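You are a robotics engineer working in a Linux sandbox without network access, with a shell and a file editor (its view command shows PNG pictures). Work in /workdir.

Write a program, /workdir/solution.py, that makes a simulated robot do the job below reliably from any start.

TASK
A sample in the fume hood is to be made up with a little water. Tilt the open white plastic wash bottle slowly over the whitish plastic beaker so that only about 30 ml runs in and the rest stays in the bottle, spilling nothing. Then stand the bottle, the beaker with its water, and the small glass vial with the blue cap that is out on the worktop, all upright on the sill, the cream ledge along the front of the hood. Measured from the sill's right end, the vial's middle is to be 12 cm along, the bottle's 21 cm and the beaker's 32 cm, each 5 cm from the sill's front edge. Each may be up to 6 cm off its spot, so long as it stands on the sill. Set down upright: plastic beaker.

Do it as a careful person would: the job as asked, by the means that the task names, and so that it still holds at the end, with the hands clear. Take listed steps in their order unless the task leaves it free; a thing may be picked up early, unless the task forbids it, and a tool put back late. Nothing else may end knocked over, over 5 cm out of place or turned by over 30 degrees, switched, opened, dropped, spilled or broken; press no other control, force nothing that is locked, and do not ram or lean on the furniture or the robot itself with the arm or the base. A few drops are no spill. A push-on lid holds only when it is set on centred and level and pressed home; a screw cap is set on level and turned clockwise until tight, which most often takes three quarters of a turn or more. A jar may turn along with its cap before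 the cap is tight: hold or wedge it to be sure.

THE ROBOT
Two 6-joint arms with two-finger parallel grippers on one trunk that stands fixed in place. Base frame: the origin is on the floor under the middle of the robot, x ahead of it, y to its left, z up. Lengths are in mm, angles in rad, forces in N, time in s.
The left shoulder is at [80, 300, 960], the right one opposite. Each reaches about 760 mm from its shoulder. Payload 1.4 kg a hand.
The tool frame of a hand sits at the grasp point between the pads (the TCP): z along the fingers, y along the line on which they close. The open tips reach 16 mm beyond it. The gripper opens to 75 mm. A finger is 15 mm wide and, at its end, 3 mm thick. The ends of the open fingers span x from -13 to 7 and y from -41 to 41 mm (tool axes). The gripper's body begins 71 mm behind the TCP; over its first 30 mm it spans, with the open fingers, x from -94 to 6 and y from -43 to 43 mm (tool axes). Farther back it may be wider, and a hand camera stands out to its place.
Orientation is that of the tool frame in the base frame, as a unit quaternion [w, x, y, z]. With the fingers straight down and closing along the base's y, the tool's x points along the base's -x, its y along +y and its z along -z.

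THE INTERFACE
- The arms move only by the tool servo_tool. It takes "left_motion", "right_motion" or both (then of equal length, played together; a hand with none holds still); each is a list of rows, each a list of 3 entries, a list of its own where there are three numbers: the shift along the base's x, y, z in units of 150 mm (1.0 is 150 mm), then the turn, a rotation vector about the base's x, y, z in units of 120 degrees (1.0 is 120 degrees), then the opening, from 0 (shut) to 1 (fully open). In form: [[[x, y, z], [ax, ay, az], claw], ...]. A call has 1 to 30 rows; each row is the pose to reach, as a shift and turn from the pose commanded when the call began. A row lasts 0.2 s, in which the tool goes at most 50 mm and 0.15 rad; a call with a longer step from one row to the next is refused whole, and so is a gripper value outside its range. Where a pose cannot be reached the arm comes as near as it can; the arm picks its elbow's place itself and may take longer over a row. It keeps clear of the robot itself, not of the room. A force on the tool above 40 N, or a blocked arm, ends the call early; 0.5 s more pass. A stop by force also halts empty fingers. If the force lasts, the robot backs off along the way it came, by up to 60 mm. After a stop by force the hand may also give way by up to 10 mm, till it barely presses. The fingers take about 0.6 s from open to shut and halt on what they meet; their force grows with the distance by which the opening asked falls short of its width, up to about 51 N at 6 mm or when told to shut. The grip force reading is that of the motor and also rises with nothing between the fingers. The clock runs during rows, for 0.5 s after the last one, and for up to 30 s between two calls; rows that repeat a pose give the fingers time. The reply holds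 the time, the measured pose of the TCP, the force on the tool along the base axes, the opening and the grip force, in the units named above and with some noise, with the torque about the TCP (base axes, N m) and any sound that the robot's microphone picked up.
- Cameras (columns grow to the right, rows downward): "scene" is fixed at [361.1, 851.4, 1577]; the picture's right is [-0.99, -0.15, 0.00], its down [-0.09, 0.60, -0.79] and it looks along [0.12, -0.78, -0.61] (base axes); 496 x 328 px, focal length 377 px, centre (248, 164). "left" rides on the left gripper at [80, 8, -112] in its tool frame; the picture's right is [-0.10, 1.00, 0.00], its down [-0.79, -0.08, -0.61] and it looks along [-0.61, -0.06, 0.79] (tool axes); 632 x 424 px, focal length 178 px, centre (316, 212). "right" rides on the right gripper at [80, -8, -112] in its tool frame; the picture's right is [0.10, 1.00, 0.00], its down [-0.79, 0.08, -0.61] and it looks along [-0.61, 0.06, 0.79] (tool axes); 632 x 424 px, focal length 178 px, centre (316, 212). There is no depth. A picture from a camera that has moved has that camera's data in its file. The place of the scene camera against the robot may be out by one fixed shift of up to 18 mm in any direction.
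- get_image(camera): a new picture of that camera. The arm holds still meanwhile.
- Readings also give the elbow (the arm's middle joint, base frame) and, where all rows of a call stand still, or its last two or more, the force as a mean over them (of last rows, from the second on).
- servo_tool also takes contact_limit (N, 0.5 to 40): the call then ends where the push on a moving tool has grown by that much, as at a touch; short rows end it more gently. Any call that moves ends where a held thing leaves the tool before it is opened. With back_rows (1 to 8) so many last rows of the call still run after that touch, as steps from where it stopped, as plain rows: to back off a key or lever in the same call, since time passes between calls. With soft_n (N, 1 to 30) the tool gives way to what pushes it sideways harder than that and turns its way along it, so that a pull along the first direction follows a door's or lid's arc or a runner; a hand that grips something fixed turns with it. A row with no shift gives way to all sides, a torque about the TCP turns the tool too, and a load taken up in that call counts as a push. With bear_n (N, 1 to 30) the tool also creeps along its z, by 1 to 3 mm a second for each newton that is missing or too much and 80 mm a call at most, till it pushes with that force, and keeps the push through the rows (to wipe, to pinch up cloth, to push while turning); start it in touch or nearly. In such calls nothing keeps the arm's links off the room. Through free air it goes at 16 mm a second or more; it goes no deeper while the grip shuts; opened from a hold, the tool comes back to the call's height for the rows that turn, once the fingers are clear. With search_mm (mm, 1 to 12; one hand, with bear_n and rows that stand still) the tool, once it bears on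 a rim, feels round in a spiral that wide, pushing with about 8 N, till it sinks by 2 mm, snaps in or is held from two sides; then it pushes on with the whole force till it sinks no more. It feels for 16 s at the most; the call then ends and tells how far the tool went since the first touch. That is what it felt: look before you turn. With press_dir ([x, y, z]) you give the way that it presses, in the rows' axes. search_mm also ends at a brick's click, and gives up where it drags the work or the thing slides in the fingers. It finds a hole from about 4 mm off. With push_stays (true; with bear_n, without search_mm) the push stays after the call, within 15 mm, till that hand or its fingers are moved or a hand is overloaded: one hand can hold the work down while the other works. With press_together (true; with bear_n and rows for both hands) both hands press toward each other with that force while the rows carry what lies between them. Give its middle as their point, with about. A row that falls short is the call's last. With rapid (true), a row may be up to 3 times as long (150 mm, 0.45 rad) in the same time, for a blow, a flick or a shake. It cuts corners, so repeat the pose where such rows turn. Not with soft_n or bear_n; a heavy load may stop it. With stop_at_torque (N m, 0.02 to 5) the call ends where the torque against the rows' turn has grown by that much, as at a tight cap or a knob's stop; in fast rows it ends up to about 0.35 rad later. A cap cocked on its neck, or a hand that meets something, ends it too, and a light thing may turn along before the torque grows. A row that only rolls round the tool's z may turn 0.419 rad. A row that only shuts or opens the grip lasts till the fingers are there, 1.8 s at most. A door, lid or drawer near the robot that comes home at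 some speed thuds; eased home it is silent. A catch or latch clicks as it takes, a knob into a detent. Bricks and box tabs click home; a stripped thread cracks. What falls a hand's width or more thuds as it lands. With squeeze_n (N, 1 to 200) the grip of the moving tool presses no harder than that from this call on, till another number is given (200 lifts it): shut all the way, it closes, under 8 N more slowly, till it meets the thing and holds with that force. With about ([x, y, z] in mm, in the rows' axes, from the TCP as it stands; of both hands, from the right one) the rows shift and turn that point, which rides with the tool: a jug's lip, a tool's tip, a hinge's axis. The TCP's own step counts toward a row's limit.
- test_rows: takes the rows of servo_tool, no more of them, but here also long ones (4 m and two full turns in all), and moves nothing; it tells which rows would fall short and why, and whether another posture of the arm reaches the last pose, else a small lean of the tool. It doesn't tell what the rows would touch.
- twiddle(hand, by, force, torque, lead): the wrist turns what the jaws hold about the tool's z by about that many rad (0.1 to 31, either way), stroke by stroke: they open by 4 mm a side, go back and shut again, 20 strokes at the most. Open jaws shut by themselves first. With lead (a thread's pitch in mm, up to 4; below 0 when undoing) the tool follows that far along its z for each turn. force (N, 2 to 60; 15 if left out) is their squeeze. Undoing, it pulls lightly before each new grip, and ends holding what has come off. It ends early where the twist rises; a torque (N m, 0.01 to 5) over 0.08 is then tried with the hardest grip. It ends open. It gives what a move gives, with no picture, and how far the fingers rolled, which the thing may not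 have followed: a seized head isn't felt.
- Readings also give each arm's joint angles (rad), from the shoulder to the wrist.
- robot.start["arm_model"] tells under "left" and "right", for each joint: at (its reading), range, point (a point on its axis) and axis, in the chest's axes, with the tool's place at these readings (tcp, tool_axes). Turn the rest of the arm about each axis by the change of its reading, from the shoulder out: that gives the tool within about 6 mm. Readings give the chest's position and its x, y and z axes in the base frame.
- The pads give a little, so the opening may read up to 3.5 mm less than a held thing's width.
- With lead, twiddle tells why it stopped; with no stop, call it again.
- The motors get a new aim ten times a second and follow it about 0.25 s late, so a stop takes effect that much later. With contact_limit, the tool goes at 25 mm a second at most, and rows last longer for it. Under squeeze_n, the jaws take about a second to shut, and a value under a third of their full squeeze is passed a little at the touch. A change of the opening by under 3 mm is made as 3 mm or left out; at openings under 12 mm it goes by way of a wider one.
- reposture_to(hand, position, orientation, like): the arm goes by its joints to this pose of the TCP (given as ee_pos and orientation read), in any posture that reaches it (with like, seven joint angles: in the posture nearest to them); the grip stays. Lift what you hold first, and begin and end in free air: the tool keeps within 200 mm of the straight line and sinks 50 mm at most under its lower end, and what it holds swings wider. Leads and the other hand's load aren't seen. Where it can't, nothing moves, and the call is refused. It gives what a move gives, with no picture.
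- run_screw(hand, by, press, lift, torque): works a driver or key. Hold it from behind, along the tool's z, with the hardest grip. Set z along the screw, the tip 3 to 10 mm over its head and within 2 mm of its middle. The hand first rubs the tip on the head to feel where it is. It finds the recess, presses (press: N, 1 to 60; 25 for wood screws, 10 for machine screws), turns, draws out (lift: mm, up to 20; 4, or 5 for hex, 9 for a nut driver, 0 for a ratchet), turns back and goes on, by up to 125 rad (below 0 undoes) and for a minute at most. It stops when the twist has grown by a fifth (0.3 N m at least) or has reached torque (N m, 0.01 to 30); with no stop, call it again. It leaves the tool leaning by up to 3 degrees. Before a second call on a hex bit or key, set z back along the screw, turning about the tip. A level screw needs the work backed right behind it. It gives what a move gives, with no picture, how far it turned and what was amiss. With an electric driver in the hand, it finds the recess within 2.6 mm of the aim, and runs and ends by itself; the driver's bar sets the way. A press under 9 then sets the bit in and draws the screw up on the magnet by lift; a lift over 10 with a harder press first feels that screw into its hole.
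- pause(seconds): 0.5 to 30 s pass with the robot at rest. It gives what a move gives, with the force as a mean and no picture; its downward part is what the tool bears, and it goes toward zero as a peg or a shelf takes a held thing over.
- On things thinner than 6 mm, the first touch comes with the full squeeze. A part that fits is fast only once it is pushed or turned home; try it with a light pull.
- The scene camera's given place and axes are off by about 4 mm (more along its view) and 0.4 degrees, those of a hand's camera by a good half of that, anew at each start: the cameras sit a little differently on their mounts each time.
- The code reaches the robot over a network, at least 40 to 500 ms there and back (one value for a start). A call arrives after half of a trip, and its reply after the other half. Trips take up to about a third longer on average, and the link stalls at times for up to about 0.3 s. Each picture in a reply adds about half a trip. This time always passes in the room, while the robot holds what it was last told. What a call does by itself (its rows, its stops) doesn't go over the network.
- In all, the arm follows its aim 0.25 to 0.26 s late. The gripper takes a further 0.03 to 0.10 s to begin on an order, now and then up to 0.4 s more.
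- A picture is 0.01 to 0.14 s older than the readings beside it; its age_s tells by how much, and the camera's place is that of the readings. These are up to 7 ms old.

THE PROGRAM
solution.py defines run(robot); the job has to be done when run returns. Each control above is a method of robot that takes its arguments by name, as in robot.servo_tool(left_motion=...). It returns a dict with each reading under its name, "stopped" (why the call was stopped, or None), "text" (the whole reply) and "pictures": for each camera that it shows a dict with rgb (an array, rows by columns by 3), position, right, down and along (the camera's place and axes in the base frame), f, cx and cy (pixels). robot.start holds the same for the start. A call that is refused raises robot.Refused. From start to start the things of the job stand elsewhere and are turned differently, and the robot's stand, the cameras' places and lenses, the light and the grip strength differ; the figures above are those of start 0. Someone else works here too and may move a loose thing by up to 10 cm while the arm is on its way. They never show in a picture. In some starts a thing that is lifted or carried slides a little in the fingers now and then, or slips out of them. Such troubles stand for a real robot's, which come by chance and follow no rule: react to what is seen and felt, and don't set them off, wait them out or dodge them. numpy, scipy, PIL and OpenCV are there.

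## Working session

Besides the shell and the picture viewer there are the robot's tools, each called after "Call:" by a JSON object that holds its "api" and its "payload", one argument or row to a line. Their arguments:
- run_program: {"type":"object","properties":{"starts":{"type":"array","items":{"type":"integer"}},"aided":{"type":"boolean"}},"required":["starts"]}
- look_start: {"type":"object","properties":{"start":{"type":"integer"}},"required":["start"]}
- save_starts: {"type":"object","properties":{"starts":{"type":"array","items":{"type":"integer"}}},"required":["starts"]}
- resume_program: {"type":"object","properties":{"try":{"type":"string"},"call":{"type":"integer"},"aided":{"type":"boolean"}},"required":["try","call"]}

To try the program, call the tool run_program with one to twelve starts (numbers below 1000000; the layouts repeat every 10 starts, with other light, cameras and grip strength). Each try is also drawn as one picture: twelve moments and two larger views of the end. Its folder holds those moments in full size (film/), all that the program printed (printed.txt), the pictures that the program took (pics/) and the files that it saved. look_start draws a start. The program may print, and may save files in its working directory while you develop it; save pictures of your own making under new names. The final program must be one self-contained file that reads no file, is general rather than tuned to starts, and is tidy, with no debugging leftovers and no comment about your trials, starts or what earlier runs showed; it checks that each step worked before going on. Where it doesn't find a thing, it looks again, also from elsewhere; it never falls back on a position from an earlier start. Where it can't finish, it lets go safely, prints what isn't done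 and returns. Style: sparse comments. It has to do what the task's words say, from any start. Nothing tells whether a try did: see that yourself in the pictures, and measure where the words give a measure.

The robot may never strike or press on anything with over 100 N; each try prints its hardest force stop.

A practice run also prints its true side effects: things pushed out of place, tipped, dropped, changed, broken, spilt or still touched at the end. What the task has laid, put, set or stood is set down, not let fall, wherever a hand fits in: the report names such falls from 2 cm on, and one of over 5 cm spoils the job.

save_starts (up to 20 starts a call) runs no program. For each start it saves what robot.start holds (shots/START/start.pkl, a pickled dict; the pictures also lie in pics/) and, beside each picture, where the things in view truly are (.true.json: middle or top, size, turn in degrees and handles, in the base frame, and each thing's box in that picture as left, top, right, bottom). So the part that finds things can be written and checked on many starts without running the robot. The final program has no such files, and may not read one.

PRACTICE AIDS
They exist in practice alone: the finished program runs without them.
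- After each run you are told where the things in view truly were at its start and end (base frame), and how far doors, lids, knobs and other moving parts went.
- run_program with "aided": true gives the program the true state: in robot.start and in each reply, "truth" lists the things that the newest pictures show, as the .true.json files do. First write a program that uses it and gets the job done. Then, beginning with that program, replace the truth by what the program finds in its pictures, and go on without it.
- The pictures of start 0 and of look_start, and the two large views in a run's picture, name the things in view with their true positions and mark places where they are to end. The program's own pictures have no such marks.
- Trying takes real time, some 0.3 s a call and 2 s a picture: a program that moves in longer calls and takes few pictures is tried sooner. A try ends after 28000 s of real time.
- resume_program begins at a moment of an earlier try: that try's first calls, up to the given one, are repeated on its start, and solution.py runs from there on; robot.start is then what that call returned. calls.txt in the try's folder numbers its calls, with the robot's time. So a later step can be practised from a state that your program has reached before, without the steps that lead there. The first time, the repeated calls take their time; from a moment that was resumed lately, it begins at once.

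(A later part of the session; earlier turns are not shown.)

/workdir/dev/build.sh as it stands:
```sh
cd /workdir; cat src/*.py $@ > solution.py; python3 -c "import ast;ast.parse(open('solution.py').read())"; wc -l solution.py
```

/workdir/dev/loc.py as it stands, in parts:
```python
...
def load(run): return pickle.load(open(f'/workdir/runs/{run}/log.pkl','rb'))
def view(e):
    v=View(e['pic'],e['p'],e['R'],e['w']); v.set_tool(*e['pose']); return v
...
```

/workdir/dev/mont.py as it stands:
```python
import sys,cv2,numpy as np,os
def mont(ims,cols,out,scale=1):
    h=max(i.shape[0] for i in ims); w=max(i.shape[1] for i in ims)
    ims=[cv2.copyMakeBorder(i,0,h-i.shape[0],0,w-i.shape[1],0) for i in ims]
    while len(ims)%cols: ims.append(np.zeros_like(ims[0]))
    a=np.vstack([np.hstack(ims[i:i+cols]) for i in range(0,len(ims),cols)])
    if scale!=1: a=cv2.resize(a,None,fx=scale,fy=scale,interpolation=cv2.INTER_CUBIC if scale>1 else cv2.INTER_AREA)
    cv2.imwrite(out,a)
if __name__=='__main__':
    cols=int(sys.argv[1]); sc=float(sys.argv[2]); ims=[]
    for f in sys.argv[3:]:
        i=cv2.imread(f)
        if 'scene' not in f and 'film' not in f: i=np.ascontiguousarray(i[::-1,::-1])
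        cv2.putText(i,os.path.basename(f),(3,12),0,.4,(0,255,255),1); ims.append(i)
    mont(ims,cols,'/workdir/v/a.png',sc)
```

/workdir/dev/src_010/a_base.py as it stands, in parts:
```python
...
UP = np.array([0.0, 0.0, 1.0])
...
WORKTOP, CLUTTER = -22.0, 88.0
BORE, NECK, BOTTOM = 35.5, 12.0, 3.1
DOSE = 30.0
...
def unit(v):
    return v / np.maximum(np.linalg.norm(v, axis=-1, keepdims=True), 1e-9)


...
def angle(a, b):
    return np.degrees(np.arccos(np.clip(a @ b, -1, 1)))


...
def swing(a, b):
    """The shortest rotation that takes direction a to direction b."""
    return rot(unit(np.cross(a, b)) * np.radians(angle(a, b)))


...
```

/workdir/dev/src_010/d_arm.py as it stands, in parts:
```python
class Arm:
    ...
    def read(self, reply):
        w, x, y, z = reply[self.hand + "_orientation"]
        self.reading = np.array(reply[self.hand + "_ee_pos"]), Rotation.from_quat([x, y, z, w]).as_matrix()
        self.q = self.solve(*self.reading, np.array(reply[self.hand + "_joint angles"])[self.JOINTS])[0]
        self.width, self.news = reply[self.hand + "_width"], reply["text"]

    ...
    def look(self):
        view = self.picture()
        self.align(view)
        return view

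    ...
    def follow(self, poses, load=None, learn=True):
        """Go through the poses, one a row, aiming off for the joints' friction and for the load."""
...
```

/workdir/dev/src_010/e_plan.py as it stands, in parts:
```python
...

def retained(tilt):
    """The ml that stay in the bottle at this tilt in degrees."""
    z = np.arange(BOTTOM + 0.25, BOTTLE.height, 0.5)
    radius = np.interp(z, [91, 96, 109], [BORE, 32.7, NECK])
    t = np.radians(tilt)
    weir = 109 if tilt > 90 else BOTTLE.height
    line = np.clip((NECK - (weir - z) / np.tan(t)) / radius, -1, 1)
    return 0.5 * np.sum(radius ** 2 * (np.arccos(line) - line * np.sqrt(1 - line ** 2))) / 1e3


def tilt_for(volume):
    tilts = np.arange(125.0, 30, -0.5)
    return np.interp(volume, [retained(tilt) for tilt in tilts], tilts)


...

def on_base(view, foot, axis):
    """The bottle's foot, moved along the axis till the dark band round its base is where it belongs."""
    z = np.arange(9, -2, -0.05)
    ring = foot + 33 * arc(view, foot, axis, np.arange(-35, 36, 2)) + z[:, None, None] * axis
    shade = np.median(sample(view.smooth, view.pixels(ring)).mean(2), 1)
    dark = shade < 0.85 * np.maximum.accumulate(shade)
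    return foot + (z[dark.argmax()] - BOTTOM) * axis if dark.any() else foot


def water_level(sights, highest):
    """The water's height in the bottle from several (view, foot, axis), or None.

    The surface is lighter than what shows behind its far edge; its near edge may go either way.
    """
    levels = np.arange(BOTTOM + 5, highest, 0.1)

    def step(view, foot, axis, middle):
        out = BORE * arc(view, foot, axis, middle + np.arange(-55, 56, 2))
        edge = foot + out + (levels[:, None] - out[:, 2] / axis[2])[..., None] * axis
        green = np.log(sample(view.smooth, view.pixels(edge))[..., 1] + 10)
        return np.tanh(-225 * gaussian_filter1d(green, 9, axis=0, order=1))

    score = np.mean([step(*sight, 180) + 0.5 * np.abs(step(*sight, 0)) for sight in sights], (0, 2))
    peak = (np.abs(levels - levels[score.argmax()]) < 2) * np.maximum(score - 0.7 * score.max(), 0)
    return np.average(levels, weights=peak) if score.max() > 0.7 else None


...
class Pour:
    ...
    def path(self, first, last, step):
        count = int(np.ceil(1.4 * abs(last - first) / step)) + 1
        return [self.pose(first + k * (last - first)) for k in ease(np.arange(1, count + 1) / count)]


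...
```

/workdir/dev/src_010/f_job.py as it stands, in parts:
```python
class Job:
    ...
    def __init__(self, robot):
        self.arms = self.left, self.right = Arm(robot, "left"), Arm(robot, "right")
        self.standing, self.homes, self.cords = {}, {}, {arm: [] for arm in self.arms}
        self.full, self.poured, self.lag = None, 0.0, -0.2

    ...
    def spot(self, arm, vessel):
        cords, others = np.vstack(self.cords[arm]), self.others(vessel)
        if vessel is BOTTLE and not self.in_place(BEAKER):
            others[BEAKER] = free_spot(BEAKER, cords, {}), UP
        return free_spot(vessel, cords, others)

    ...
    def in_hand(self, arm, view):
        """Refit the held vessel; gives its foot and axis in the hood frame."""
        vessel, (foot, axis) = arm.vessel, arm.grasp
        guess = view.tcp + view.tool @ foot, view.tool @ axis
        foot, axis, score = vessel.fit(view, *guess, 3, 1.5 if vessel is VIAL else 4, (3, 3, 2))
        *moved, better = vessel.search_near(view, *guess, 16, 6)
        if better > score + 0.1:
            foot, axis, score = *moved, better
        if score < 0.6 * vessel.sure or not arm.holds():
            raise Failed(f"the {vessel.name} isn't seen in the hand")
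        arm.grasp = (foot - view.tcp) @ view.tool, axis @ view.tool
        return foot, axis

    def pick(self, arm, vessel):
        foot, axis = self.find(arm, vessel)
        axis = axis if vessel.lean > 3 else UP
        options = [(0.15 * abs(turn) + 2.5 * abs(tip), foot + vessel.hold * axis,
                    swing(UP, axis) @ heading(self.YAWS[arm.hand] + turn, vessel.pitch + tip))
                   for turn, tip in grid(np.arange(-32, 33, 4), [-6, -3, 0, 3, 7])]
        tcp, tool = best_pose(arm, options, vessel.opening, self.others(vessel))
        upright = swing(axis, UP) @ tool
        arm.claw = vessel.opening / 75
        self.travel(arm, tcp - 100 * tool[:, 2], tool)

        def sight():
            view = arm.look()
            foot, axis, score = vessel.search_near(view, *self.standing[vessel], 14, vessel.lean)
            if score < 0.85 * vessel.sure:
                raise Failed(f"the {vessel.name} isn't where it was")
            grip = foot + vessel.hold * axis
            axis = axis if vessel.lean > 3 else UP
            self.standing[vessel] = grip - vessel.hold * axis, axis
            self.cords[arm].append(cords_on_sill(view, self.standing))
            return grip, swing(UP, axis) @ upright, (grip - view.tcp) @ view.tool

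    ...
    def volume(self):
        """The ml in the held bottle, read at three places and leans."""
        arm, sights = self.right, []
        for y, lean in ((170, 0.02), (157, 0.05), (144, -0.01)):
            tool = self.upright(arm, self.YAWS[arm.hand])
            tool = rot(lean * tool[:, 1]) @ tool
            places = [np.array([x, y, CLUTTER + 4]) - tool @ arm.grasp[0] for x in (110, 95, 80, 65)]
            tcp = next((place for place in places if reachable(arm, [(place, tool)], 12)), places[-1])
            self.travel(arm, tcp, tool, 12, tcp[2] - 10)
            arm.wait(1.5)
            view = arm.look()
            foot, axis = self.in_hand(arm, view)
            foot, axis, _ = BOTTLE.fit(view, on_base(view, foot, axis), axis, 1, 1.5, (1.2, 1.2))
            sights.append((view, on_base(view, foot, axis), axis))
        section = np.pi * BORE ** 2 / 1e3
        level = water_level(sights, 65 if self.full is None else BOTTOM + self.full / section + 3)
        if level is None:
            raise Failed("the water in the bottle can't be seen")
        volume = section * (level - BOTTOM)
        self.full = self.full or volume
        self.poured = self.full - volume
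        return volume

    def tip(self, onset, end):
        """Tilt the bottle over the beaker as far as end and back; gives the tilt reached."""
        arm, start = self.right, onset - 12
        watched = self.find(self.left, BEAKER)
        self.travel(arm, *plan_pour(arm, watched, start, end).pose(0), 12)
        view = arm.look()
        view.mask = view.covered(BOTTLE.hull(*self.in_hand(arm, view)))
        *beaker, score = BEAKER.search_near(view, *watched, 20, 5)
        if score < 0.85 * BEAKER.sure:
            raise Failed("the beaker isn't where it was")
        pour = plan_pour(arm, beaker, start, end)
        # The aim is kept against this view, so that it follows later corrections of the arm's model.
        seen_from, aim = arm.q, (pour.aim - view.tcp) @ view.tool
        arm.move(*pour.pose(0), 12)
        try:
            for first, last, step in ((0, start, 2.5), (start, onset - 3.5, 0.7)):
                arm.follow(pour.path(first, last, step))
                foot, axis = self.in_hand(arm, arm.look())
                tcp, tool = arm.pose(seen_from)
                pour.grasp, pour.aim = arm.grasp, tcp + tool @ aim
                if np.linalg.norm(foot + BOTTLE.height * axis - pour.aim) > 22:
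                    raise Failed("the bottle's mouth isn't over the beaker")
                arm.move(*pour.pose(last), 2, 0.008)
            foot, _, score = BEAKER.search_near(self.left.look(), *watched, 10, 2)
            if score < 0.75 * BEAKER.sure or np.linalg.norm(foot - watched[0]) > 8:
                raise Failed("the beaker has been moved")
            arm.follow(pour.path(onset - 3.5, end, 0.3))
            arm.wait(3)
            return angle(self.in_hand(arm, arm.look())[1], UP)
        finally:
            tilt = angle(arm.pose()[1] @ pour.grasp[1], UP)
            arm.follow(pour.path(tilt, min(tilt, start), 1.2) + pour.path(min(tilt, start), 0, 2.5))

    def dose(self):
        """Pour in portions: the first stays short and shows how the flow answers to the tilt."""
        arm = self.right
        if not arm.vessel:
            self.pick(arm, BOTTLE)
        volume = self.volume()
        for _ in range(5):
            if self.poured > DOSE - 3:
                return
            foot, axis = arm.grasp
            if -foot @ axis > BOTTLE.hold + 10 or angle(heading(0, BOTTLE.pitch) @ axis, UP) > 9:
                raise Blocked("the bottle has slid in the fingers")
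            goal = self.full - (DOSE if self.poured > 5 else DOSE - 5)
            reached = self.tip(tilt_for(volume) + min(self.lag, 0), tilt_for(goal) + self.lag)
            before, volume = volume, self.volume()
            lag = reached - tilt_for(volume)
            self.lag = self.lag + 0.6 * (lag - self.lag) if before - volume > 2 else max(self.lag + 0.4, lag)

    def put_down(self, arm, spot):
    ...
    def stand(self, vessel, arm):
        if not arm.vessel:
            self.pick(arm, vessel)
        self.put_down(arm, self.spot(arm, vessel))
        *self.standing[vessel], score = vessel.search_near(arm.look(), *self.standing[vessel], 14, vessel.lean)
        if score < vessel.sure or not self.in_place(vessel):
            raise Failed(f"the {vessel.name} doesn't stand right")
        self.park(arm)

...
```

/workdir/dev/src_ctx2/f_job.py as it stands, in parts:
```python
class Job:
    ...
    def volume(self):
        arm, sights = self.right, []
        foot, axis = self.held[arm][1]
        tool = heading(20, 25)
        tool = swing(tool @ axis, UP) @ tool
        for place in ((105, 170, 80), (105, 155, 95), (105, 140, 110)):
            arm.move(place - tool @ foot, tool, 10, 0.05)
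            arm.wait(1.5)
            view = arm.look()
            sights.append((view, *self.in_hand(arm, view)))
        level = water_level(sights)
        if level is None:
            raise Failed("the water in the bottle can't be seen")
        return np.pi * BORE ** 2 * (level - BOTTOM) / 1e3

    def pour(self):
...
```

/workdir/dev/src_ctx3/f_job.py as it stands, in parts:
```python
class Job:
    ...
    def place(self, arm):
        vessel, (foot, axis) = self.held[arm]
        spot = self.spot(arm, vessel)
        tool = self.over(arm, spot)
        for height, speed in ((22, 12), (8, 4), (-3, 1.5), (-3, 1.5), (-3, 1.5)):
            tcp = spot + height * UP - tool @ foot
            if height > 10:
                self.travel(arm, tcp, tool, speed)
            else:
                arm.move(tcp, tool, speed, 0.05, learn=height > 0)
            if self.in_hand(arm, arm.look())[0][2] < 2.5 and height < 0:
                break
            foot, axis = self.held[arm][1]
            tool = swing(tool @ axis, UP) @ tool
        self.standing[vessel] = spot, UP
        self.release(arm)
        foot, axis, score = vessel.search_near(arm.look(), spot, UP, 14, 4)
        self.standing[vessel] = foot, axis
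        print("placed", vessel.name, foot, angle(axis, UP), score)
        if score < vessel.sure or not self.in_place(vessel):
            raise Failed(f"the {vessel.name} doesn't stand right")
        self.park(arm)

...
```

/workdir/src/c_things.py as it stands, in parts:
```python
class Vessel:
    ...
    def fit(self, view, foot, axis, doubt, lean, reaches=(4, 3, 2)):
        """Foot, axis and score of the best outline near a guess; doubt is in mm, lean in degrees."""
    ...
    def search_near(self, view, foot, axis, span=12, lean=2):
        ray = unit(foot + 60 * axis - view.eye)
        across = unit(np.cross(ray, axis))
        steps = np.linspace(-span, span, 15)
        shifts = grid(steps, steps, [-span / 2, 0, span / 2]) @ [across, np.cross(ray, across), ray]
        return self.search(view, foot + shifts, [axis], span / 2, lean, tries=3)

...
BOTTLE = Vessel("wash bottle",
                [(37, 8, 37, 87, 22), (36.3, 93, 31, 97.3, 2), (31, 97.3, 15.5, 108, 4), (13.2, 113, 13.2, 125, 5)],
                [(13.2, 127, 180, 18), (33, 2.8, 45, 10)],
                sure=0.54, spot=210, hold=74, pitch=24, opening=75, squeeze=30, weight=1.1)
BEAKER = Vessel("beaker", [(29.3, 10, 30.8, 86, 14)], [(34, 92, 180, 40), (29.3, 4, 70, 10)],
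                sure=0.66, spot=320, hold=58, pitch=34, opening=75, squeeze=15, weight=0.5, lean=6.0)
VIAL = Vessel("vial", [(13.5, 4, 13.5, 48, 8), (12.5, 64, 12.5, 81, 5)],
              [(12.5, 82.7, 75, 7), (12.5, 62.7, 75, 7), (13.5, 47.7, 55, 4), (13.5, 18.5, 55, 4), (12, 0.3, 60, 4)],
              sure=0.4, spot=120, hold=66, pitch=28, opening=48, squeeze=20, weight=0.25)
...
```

```bash
cd /workdir; cat > dev/t57.py <<'EOF'
exec(open('/workdir/dev/loc.py').read())
D=np.array([(97.7,65.6),(98,61.8),(98.5,57.4),(99,55.8),(100,47.6),(102,37.2),(102.7,34.3)])
def ret(tilt,neck,weir):
    z=np.arange(BOTTOM+.25,127,.5); radius=np.interp(z,[91,96,109],[BORE,32.7,12]); t=np.radians(tilt)
    line=np.clip((neck-(weir-z)/np.tan(t))/radius,-1,1)
    return .5*np.sum(radius**2*(np.arccos(line)-line*np.sqrt(1-line**2)))/1e3
for weir in (109,115,121,127):
    r=least_squares(lambda x:[ret(t,x[0],weir)-v for t,v in D],[11.])
    print(weir,r.x,r.fun,[round(ret(t,r.x[0],weir)) for t in (90.1,92,94,96,98,100,102,104,106)])
EOF
python3 dev/t57.py; for s in 20 22 24 21; do grep "tipped\|volume [0-9]" runs/009_start$s/trace.txt | grep -v move | tr '\n' ' '; echo; done; for s in 0 2 4 11; do grep "tipped\|volume [0-9]" runs/008_start$s/trace.txt | grep -v move | tr '\n' ' '; echo; done
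```

```text
109 [12.3] [-4.1 -1.9 -0.2 -1.2  2.   3.2  3.3] [107, 95, 83, 71, 60, 50, 40, 33, 28]
115 [11.3] [-2.9 -1.   0.4 -0.9  1.7  1.8  1.6] [114, 100, 87, 73, 61, 49, 39, 31, 25]
121 [10.3] [-1.9 -0.1  1.  -0.6  1.3  0.5  0. ] [121, 106, 90, 76, 62, 49, 38, 29, 23]
127 [9.3] [-0.8  0.8  1.5 -0.4  0.9 -0.9 -1.6] [128, 111, 94, 78, 63, 49, 36, 27, 20]
[29 54s] volume 80.3 poured 0.0 [45 112s] tipped 98.9 [94.8 98.8] [54 126s] volume 54.4 poured 25.9 [69 180s] tipped 99.5 [98.9 99.7] [78 193s] volume 54.2 poured 26.2 [92 247s] tipped 100.5 [ 99.4 100.3] 
[29 57s] volume 83.0 poured 0.0 [45 115s] tipped 98.3 [94.3 98.3] [54 129s] volume 49.8 poured 33.2 
[29 58s] volume 89.5 poured 0.0 [45 118s] tipped 97.1 [93.2 97.1] [54 133s] volume 69.0 poured 20.5 [70 189s] tipped 98.6 [96.7 98.9] [79 204s] volume 54.4 poured 35.1 
[29 56s] volume 87.8 poured 0.0 [45 114s] tipped 97.6 [93.5 97.5] 
```

```bash
cd /workdir; python3 - <<'EOF'
def sub(p,a,b):
    s=open(p).read(); assert s.count(a)==1,(p,a,s.count(a)); open(p,'w').write(s.replace(a,b))
E='/workdir/src/e_plan.py'; F='/workdir/src/f_job.py'; A='/workdir/src/a_base.py'
s=open(E).read()
sub(E,s[s.index("def on_base"):s.index("def water_level")],"")
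sub(E,s[s.index("def retained"):s.index("def tilt_for")],'''def retained(tilt):
    """The ml that stay in the bottle at this tilt in degrees, as the flow over the lip dies down."""
    z = np.arange(BOTTOM + 0.25, BOTTLE.height, 0.5)
    radius = np.interp(z, [91, 96, 109], [BORE, 32.7, NECK])
    line = np.clip((NECK - HEAD - (BOTTLE.height - z) / np.tan(np.radians(tilt))) / radius, -1, 1)
    return 0.5 * np.sum(radius ** 2 * (np.arccos(line) - line * np.sqrt(1 - line ** 2))) / 1e3


''')
sub(A,"BORE, NECK, BOTTOM = 35.5, 12.0, 3.1","BORE, NECK, HEAD, BOTTOM = 35.5, 12.0, 2.7, 3.1")
sub(F,'''            foot, axis = self.in_hand(arm, view)
            foot, axis, _ = BOTTLE.fit(view, on_base(view, foot, axis), axis, 1, 1.5, (1.2, 1.2))
            sights.append((view, on_base(view, foot, axis), axis))
''','''            sights.append((view, *self.in_hand(arm, view)))
''')
sub(F,'''        foot, axis, score = vessel.fit(view, *guess, 3, 1.5 if vessel is VIAL else 4, (3, 3, 2))
''','''        lean, reach = {BOTTLE: (4, 5), BEAKER: (4, 3), VIAL: (1.5, 3)}[vessel]
        foot, axis, score = vessel.fit(view, *guess, 3, lean, (reach, 3, 2))
''')
sub(F,"arm, start = self.right, onset - 12","arm, start = self.right, onset - 8")
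sub(F,"(start, onset - 3.5, 0.7)","(start, onset, 0.7)")
sub(F,'''            arm.follow(pour.path(onset - 3.5, end, 0.3))
''','''            arm.follow(pour.path(onset, end - 1, 0.3))
            arm.follow(pour.path(end - 1, end, 0.3))
''')
sub(F,'''"""Tilt the bottle over the beaker as far as end and back; gives the tilt reached."""''','''"""Tilt the bottle over the beaker, slowly from onset on, to end and back; gives the tilt reached."""''')
sub(F,"self.tip(tilt_for(volume) + min(self.lag, 0), tilt_for(goal) + self.lag)","self.tip(tilt_for(volume) - 5 + min(self.lag, 0), tilt_for(goal) + self.lag)")
sub(F,"DOSE if self.poured > 5 else DOSE - 5","DOSE if self.poured > 5 else DOSE - 2.5")
sub(F,"None, 0.0, -0.2","None, 0.0, 0.0")
EOF
cat > dev/t58.py <<'EOF'
exec(open('/workdir/dev/loc.py').read())
print([(v,round(tilt_for(v),1)) for v in (140,120,100,90,80,70,60,50,40,30)])
EOF
python3 dev/t58.py; sh dev/tr.sh 010_start33 100 160 | grep -v "  all" | cut -c1-170
```

```text
[(140, np.float64(88.8)), (120, np.float64(91.0)), (100, np.float64(93.3)), (90, np.float64(94.5)), (80, np.float64(95.8)), (70, np.float64(97.0)), (60, np.float64(98.4)), (50, np.float64(99.8)), (40, np.float64(101.4)), (30, np.float64(103.3))]
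[100 226s] move left pick 16 to [47.4 313.4 87.1] miss [-1.3 1.1 -0.6] [-0.1 0.4 -0.3] bias [-1 -1 0 -2 2 0] w 75.1
[101 226s] near beaker [136.2 283. -14.8] tilt 11.5 score 0.74 tool [-0.5 -15.3 94.3] pitch 38.5 roll 0.8 | mid [131. 291. 30.] true [132. 296. 28.] 7
[102 228s] move left pick 5 to [73.1 305.7 70.7] miss [-0.3 1. 0. ] [0. 0.2 0.2] bias [0 0 1 -7 2 0] w 75.1
[103 228s] near beaker [136.5 285.5 -17.6] tilt 9.9 score 0.69 tool [1.6 -1.3 67. ] pitch 33.4 roll -1.0 | mid [132. 292. 28.] true [132. 296. 28.] 7
[104 231s] move left pick 6 to [91.9 302.3 60.1] miss [1.6 -0.2 1.6] [-0.4 -0.4 -0.1] bias [2 1 1 -1 5 1] w 75.1
[105 231s] near beaker [141.3 289.5 -15.8] tilt 13.0 score 0.80 tool [0.4 2.6 43.6] pitch 37.7 roll 0.0 | mid [134. 297. 29.] true [132. 296. 28.] 7
[106 233s] move left pick 3 to [91.4 307.1 58.5] miss [-0.9 0. -3.5] [0.3 0.3 0.1] bias [1 -2 -1 -1 2 0] w 75.1
[107 233s] near beaker [143.8 287. -11.4] tilt 17.8 score 0.60 tool [-5.2 -2.5 41.4] pitch 39.4 roll 1.3 | mid [133. 295. 32.] true [132. 296. 28.] 7
[108 235s] move left pick 3 to [87.7 306.4 57.7] miss [-1.3 0. -0.9] [0.1 -0. 0.2] bias [-1 -2 -4 1 -2 0] w 75.1
[109 235s] near beaker [135.6 288.8 -18.3] tilt 9.1 score 0.65 tool [3.6 -0.4 50.6] pitch 23.3 roll -0.7 | mid [133. 295. 27.] true [132. 296. 28.] 7
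[110 240s] move left pick 18 to [130. 297.5 39.9] miss [0.4 0.3 3.7] [-0.4 -0.4 0.1] bias [-1 -2 -4 1 -2 0] w 75.1
[111 240s] near beaker [135.3 290.8 -18.6] tilt 8.1 score 0.72 tool [1.8 2.1 4.8] pitch 31.4 roll -0.3 | mid [134. 297. 27.] true [132. 296. 28.] 7
[112 242s] grip left 63.8 13.5
[113 244s] move left pick 5 to [131.4 297.9 45.9] miss [-1.1 -1.1 -0.8] [0.2 0.2 -0.1] bias [-1 -2 -4 1 -2 0] w 63.8
[114 247s] move left pick 7 to [131.4 297.9 83.4] miss [0.3 0.4 -1.8] [0.2 0.5 -0.1] bias [0 -5 0 -6 0 0] w 63.8
[115 247s] hand beaker [133.9 291.1 18.8] tilt 7.8 score 0.63 tool [3.5 1.6 3.4] pitch 32.3 roll -0.6 | mid [133. 297. 64.] true [133. 296. 66.] 7
[115 247s] spot beaker [59. 287. 0.]
[116 252s] move left put_down 16 to [57.2 287.1 84.8] miss [1.1 0.7 3.6] [-0.1 -0.3 0.1] bias [1 -3 5 -9 1 1] w 63.8
[117 252s] hand beaker [54. 288.8 26.1] tilt 0.7 score 0.57 tool [3.7 1.3 3.6] pitch 31.6 roll -0.8 | mid [54. 288. 72.] true [57. 285. 74.] 2
[118 255s] move left put_down 7 to [57.4 287.4 71.1] miss [-0.4 0.7 -0.7] [0.3 -0.2 0.2] bias [0 -1 1 -7 -5 1] w 63.8
[119 255s] hand beaker [59.3 287.7 8.2] tilt 0.6 score 0.63 tool [2.8 1.4 4.1] pitch 31.9 roll -0.8 | mid [59. 288. 54.] true [62. 284. 55.] 1
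[120 258s] move left put_down 11 to [56.8 288.1 59.6] miss [1.2 -0.2 3. ] [-0.4 -0.8 -0.1] bias [0 -1 1 -7 -5 1] w 63.8
[121 258s] hand beaker [61.2 286.8 0.5] tilt 0.8 score 0.55 tool [2.4 1.5 4.2] pitch 31.5 roll -1.0 | mid [61. 287. 46.] true [64. 284. 47.] 1
[122 260s] move left put_down>release 3 to [58. 288.2 62.7] miss [0.1 -0.4 0. ] [-0.2 0.1 -0.1] bias [0 -1 1 -7 -5 1] w 63.8
[123 262s] grip left 74.8 0.1
[124 266s] move left put_down>release 15 to [41.4 318. 83.1] miss [0.4 -0.3 -0.8] [0.1 0. -0.1] bias [0 -1 1 -7 -5 1] w 74.8
[125 268s] move left put_down>release 8 to [16. 362.8 114. ] miss [1.2 -0.4 -0.5] [0.1 -0.1 -0.2] bias [0 -5 4 -7 -3 4] w 74.8
[126 268s] near beaker [61.7 285.6 -2.9] tilt 3.8 score 0.81 tool [3.5 0.9 108.9] pitch 27.1 roll -0.0 | mid [63. 283. 43.] true [64. 284. 47.] 0
[127 272s] move left park 11 to [-60. 490. 150.] miss [0.2 -0.4 2.5] [-0.5 -0.5 0.2] bias [1 -1 4 -4 0 1] w 74.8
[128 272s] all bottle [57.4 203.5 -0.9] tilt 1.9 score 0.75 tool [2.4 60. 122.6] pitch 53.7 roll 0.6 | mid [55. 204. 63.] true [51. 202. 63.] 0
[128 272s] all beaker [61.4 279. 2.3] tilt 0.9 score 0.70 tool [-6.2 132.4 145.7] pitch 52.8 roll 0.2 | mid [61. 279. 48.] true [64. 284. 47.] 0
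[128 272s] all vial [217.6 118.4 -22.8] tilt 0.4 score 0.55 tool [-91. -57.2 233.6] pitch 51.6 roll 0.0 | mid [218. 118. 17.] true [215. 120. 18.] 0
[129 279s] move right pick 12 to [130.7 103. 90.1] miss [-0.8 1. -1.3] [0. 0.3 0.1] bias [-2 -2 0 -4 1 0] w 48.4
[130 279s] near vial [214.7 119.7 -22.8] tilt 0.7 score 0.59 tool [-1.6 -0.9 98. ] pitch 27.7 roll -0.1 | mid [215. 120. 17.] true [215. 120. 18.] 0
[131 281s] move right pick 5 to [159. 109.5 73.7] miss [-0. -0.5 0.4] [0.2 -0.1 -0.1] bias [-1 -1 -1 -3 1 -2] w 48.4
[132 281s] near vial [211.3 119. -21.1] tilt 0.4 score 0.64 tool [0.6 0.2 61. ] pitch 27.6 roll -0.0 | mid [212. 119. 19.] true [215. 120. 18.] 0
[133 283s] move right pick 4 to [172.5 111.9 66. ] miss [1.5 -0.1 3.1] [0. -0.5 -0.1] bias [-1 0 3 -1 -1 -2] w 48.4
[134 283s] near vial [214.8 119.5 -23.3] tilt 0.4 score 0.67 tool [3.4 0.6 49.4] pitch 27.2 roll -0.1 | mid [215. 120. 17.] true [215. 120. 18.] 0
[135 288s] move right pick 17 to [213.5 119.3 43.7] miss [0. 0.3 0.3] [-0.3 -0. -0. ] bias [-1 0 3 -1 -1 -2] w 48.4
[136 288s] near vial [214.9 120.1 -24.2] tilt 0.2 score 0.55 tool [0.9 0.1 2. ] pitch 28.3 roll -0.4 | mid [215. 120. 16.] true [215. 120. 18.] 0
[137 291s] grip right 24.4 18.0
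[138 293s] move right pick 5 to [213.9 119.3 47. ] miss [0.2 -0.3 -0.6] [-0.1 0.3 -0.2] bias [-1 0 3 -1 -1 -2] w 24.4
[139 296s] move right pick 8 to [213.9 119.3 90.2] miss [0.1 -0.6 -4.4] [-0.1 0.6 -0.1] bias [-1 -5 4 -5 0 -2] w 24.4
[140 296s] hand vial [214.9 119. 19. ] tilt 1.2 score 0.61 tool [1.1 1.5 1.2] pitch 28.7 roll 1.0 | mid [215. 120. 59.] true [215. 120. 60.] 1
[140 296s] spot vial [49.5 120. 0. ]
[141 302s] move right put_down 20 to [49.4 118.4 89.6] miss [0.9 -0.5 1.3] [0.3 -0.5 -0.3] bias [0 -4 1 2 -1 -4] w 24.4
[142 302s] hand vial [54.8 122.6 24.2] tilt 2.0 score 0.63 tool [-1.9 1.8 4.2] pitch 28.9 roll -0.8 | mid [55. 121. 64.] true [52. 117. 63.] 0
[143 305s] move right put_down 6 to [45.5 117.1 74.4] miss [-1.6 -0.3 -1.2] [-0.3 0.2 0.3] bias [0 -2 -1 0 1 0] w 24.4
[144 305s] hand vial [47.4 119.6 6.8] tilt 1.2 score 0.67 tool [-1.9 1.9 4.5] pitch 28.0 roll -0.9 | mid [48. 120. 47.] true [44. 115. 46.] 2
[145 308s] move right put_down 10 to [45.3 117. 63.4] miss [2. 1. 3.7] [0.2 -0.6 -0.2] bias [0 -2 -1 0 1 0] w 24.4
[146 308s] hand vial [52.2 121.4 1. ] tilt 0.5 score 0.66 tool [-1.9 2. 4.4] pitch 27.8 roll -1.0 | mid [52. 121. 41.] true [48. 117. 40.] 2
[147 310s] move right put_down>release 3 to [47.5 118.1 67.4] miss [0.7 0.4 -0. ] [0.2 -0.4 0.1] bias [0 -2 -1 0 1 0] w 24.4
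[148 312s] grip right 48.4 0.1
[149 316s] move right put_down>release 15 to [13.4 110. 85.3] miss [0.8 0.6 1. ] [0.2 -0. -0. ] bias [0 -2 -1 0 1 0] w 48.4
[150 318s] move right put_down>release 8 to [-38.7 97.6 112.5] miss [-0.9 -0.1 -0.2] [0.1 -0. -0.2] bias [-2 0 -3 0 -3 -3] w 48.4
[151 318s] near vial [58. 119.3 1.2] tilt 0.1 score 0.68 tool [-4.2 -1.3 109.4] pitch 26.8 roll -0.7 | mid [58. 119. 41.] true [50. 116. 40.] 0
[152 321s] move right park 8 to [-5. 130. 172.] miss [0.4 -0.7 -0.3] [-0.1 -0.1 -0.2] bias [-1 1 -5 2 -5 -3] w 75.1
[153 321s] all bottle [59. 204.5 -1.9] tilt 1.5 score 0.71 tool [1. 61.5 125.4] pitch 53.3 roll 0.4 | mid [57. 205. 62.] true [51. 202. 63.] 0
[153 321s] all beaker [62. 279.1 2. ] tilt 0.8 score 0.70 tool [-6.8 133.4 146.6] pitch 52.7 roll -0.1 | mid [61. 279. 48.] true [64. 284. 47.] 0
[153 321s] all vial [52.8 115.1 -2.7] tilt 0.1 score 0.72 tool [24.4 -25.4 118.5] pitch 52.0 roll -0.2 | mid [53. 115. 37.] true [50. 116. 40.] 0
[154 327s] move left 3 to [-70. 489.6 152.5] miss [-1.5 -0.9 -1.2] [0.2 -0.1 0.1] bias [-3 3 -2 -2 -5 -2] w 74.8
[155 329s] move right 5 to [-70. 129.2 171.5] miss [-0.3 -0.9 -0.3] [-0.2 0.3 0.1] bias [0 0 -3 -2 -3 -1] w 75.1
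```

```bash
cd /workdir; cat > dev/t59.py <<'EOF'
exec(open('/workdir/dev/loc.py').read())
runs=[r.split('/')[-1] for r in sorted(glob.glob('/workdir/runs/00[789]_start*'))+sorted(glob.glob('/workdir/runs/010_start*'))]
for r in runs:
    try: L=load(r)
    except Exception as x: continue
    s=''; axes=[]
    for i,e in enumerate(L):
        t=e.get('truth',{}).get('plastic beaker')
        if e['cam']=='left' and t and e['w']>74 and len(e.get('fits',[]))==1 and e['fits'][0][0]=='beaker' and 'pose' in e:
            v=view(e); f=e['fits'][0]
            if f[1][0]<100:
                s+=' || placed true %d:'%t['tilt']+' '.join('%.1f'%angle(BEAKER.search_near(v,f[1]+60*(f[2]-UP),UP,14,l)[1],UP) for l in (6,3,2))
            elif 'pick' in e['tag']:
                a0=unit(np.array([-.05,.15,1]))
                s+=' | '+' '.join('%.0f'%angle(BEAKER.search_near(v,f[1]+60*(f[2]-a0),a0,14,l)[1],unit(np.array([-.065,.105,1]))) for l in (6,2))
    print(r,s)
EOF
python3 dev/t59.py
```

```text
007_start3  | 3 3 | 3 3 | 3 3 | 2 2 | 3 3 || placed true 9:4.9 4.8 4.7
008_start0  | 3 3 | 3 3 | 1 1 | 1 1 | 1 1 | 3 3 || placed true 0:1.8 1.7 1.7
008_start11  | 3 3 | 3 3 | 2 2 | 2 2 | 2 2 | 3 3 || placed true 0:0.7 0.7 0.7
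008_start2  | 3 3 | 3 3 | 2 2 | 2 2 | 2 2 | 3 3 || placed true 0:1.2 1.2 1.1
008_start4  | 3 3 | 3 3 | 3 3 | 3 3 | 3 3 | 3 3 || placed true 0:0.5 0.5 0.5
009_start20  | 3 3 | 2 2 | 2 2 | 2 2 || placed true 0:0.8 0.8 0.8
009_start21  | 2 2 | 2 2 | 2 2 | 1 1 | 2 2 || placed true 0:4.9 3.0 1.6
009_start22  | 3 3 | 2 2 | 2 2 | 3 3 | 3 3 || placed true 0:1.2 1.2 1.2
009_start24  | 3 3 | 3 3 | 4 2 | 3 3 | 3 3 || placed true 0:0.6 0.6 0.6
010_start30  | 2 2 | 2 2 | 3 3 | 4 4 || placed true 0:3.0 3.0 3.0
010_start31  | 2 2 | 1 1 | 2 2 | 2 2 | 3 3 | 3 3 || placed true 0:0.5 0.5 0.5
010_start32  | 7 6 | 2 2 | 4 4 | 2 2 || placed true 0:1.2 1.2 1.2
010_start33  | 4 4 | 3 3 | 2 2 | 3 3 | 4 4 | 3 3 || placed true 0:3.8 3.8 3.8
```

```bash
cd /workdir; python3 - <<'EOF'
def sub(p,a,b):
    s=open(p).read(); assert s.count(a)==1,(p,a,s.count(a)); open(p,'w').write(s.replace(a,b))
F='/workdir/src/f_job.py'
sub(F,"        upright = swing(axis, UP) @ tool\n","        upright, leans = swing(axis, UP) @ tool, [axis]\n")
sub(F,"vessel.search_near(view, *self.standing[vessel], 14, vessel.lean)\n            if score < 0.85","vessel.search_near(view, *self.standing[vessel], 14, min(vessel.lean, 2))\n            if score < 0.85")
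sub(F,'''            axis = axis if vessel.lean > 3 else UP
            self.standing''','''            leans.append(axis if vessel.lean > 3 else UP)
            axis = unit(np.median(leans, 0))
            self.standing''')
sub(F,"vessel.search_near(arm.look(), *self.standing[vessel], 14, vessel.lean)","vessel.search_near(arm.look(), spot, UP, 14, min(vessel.lean, 2))")
sub(F,"        self.put_down(arm, self.spot(arm, vessel))\n","        spot = self.spot(arm, vessel)\n        self.put_down(arm, spot)\n")
EOF
sh dev/build.sh dev/hook.py; python3 -c "import solution"
```

```text
1037 solution.py
```

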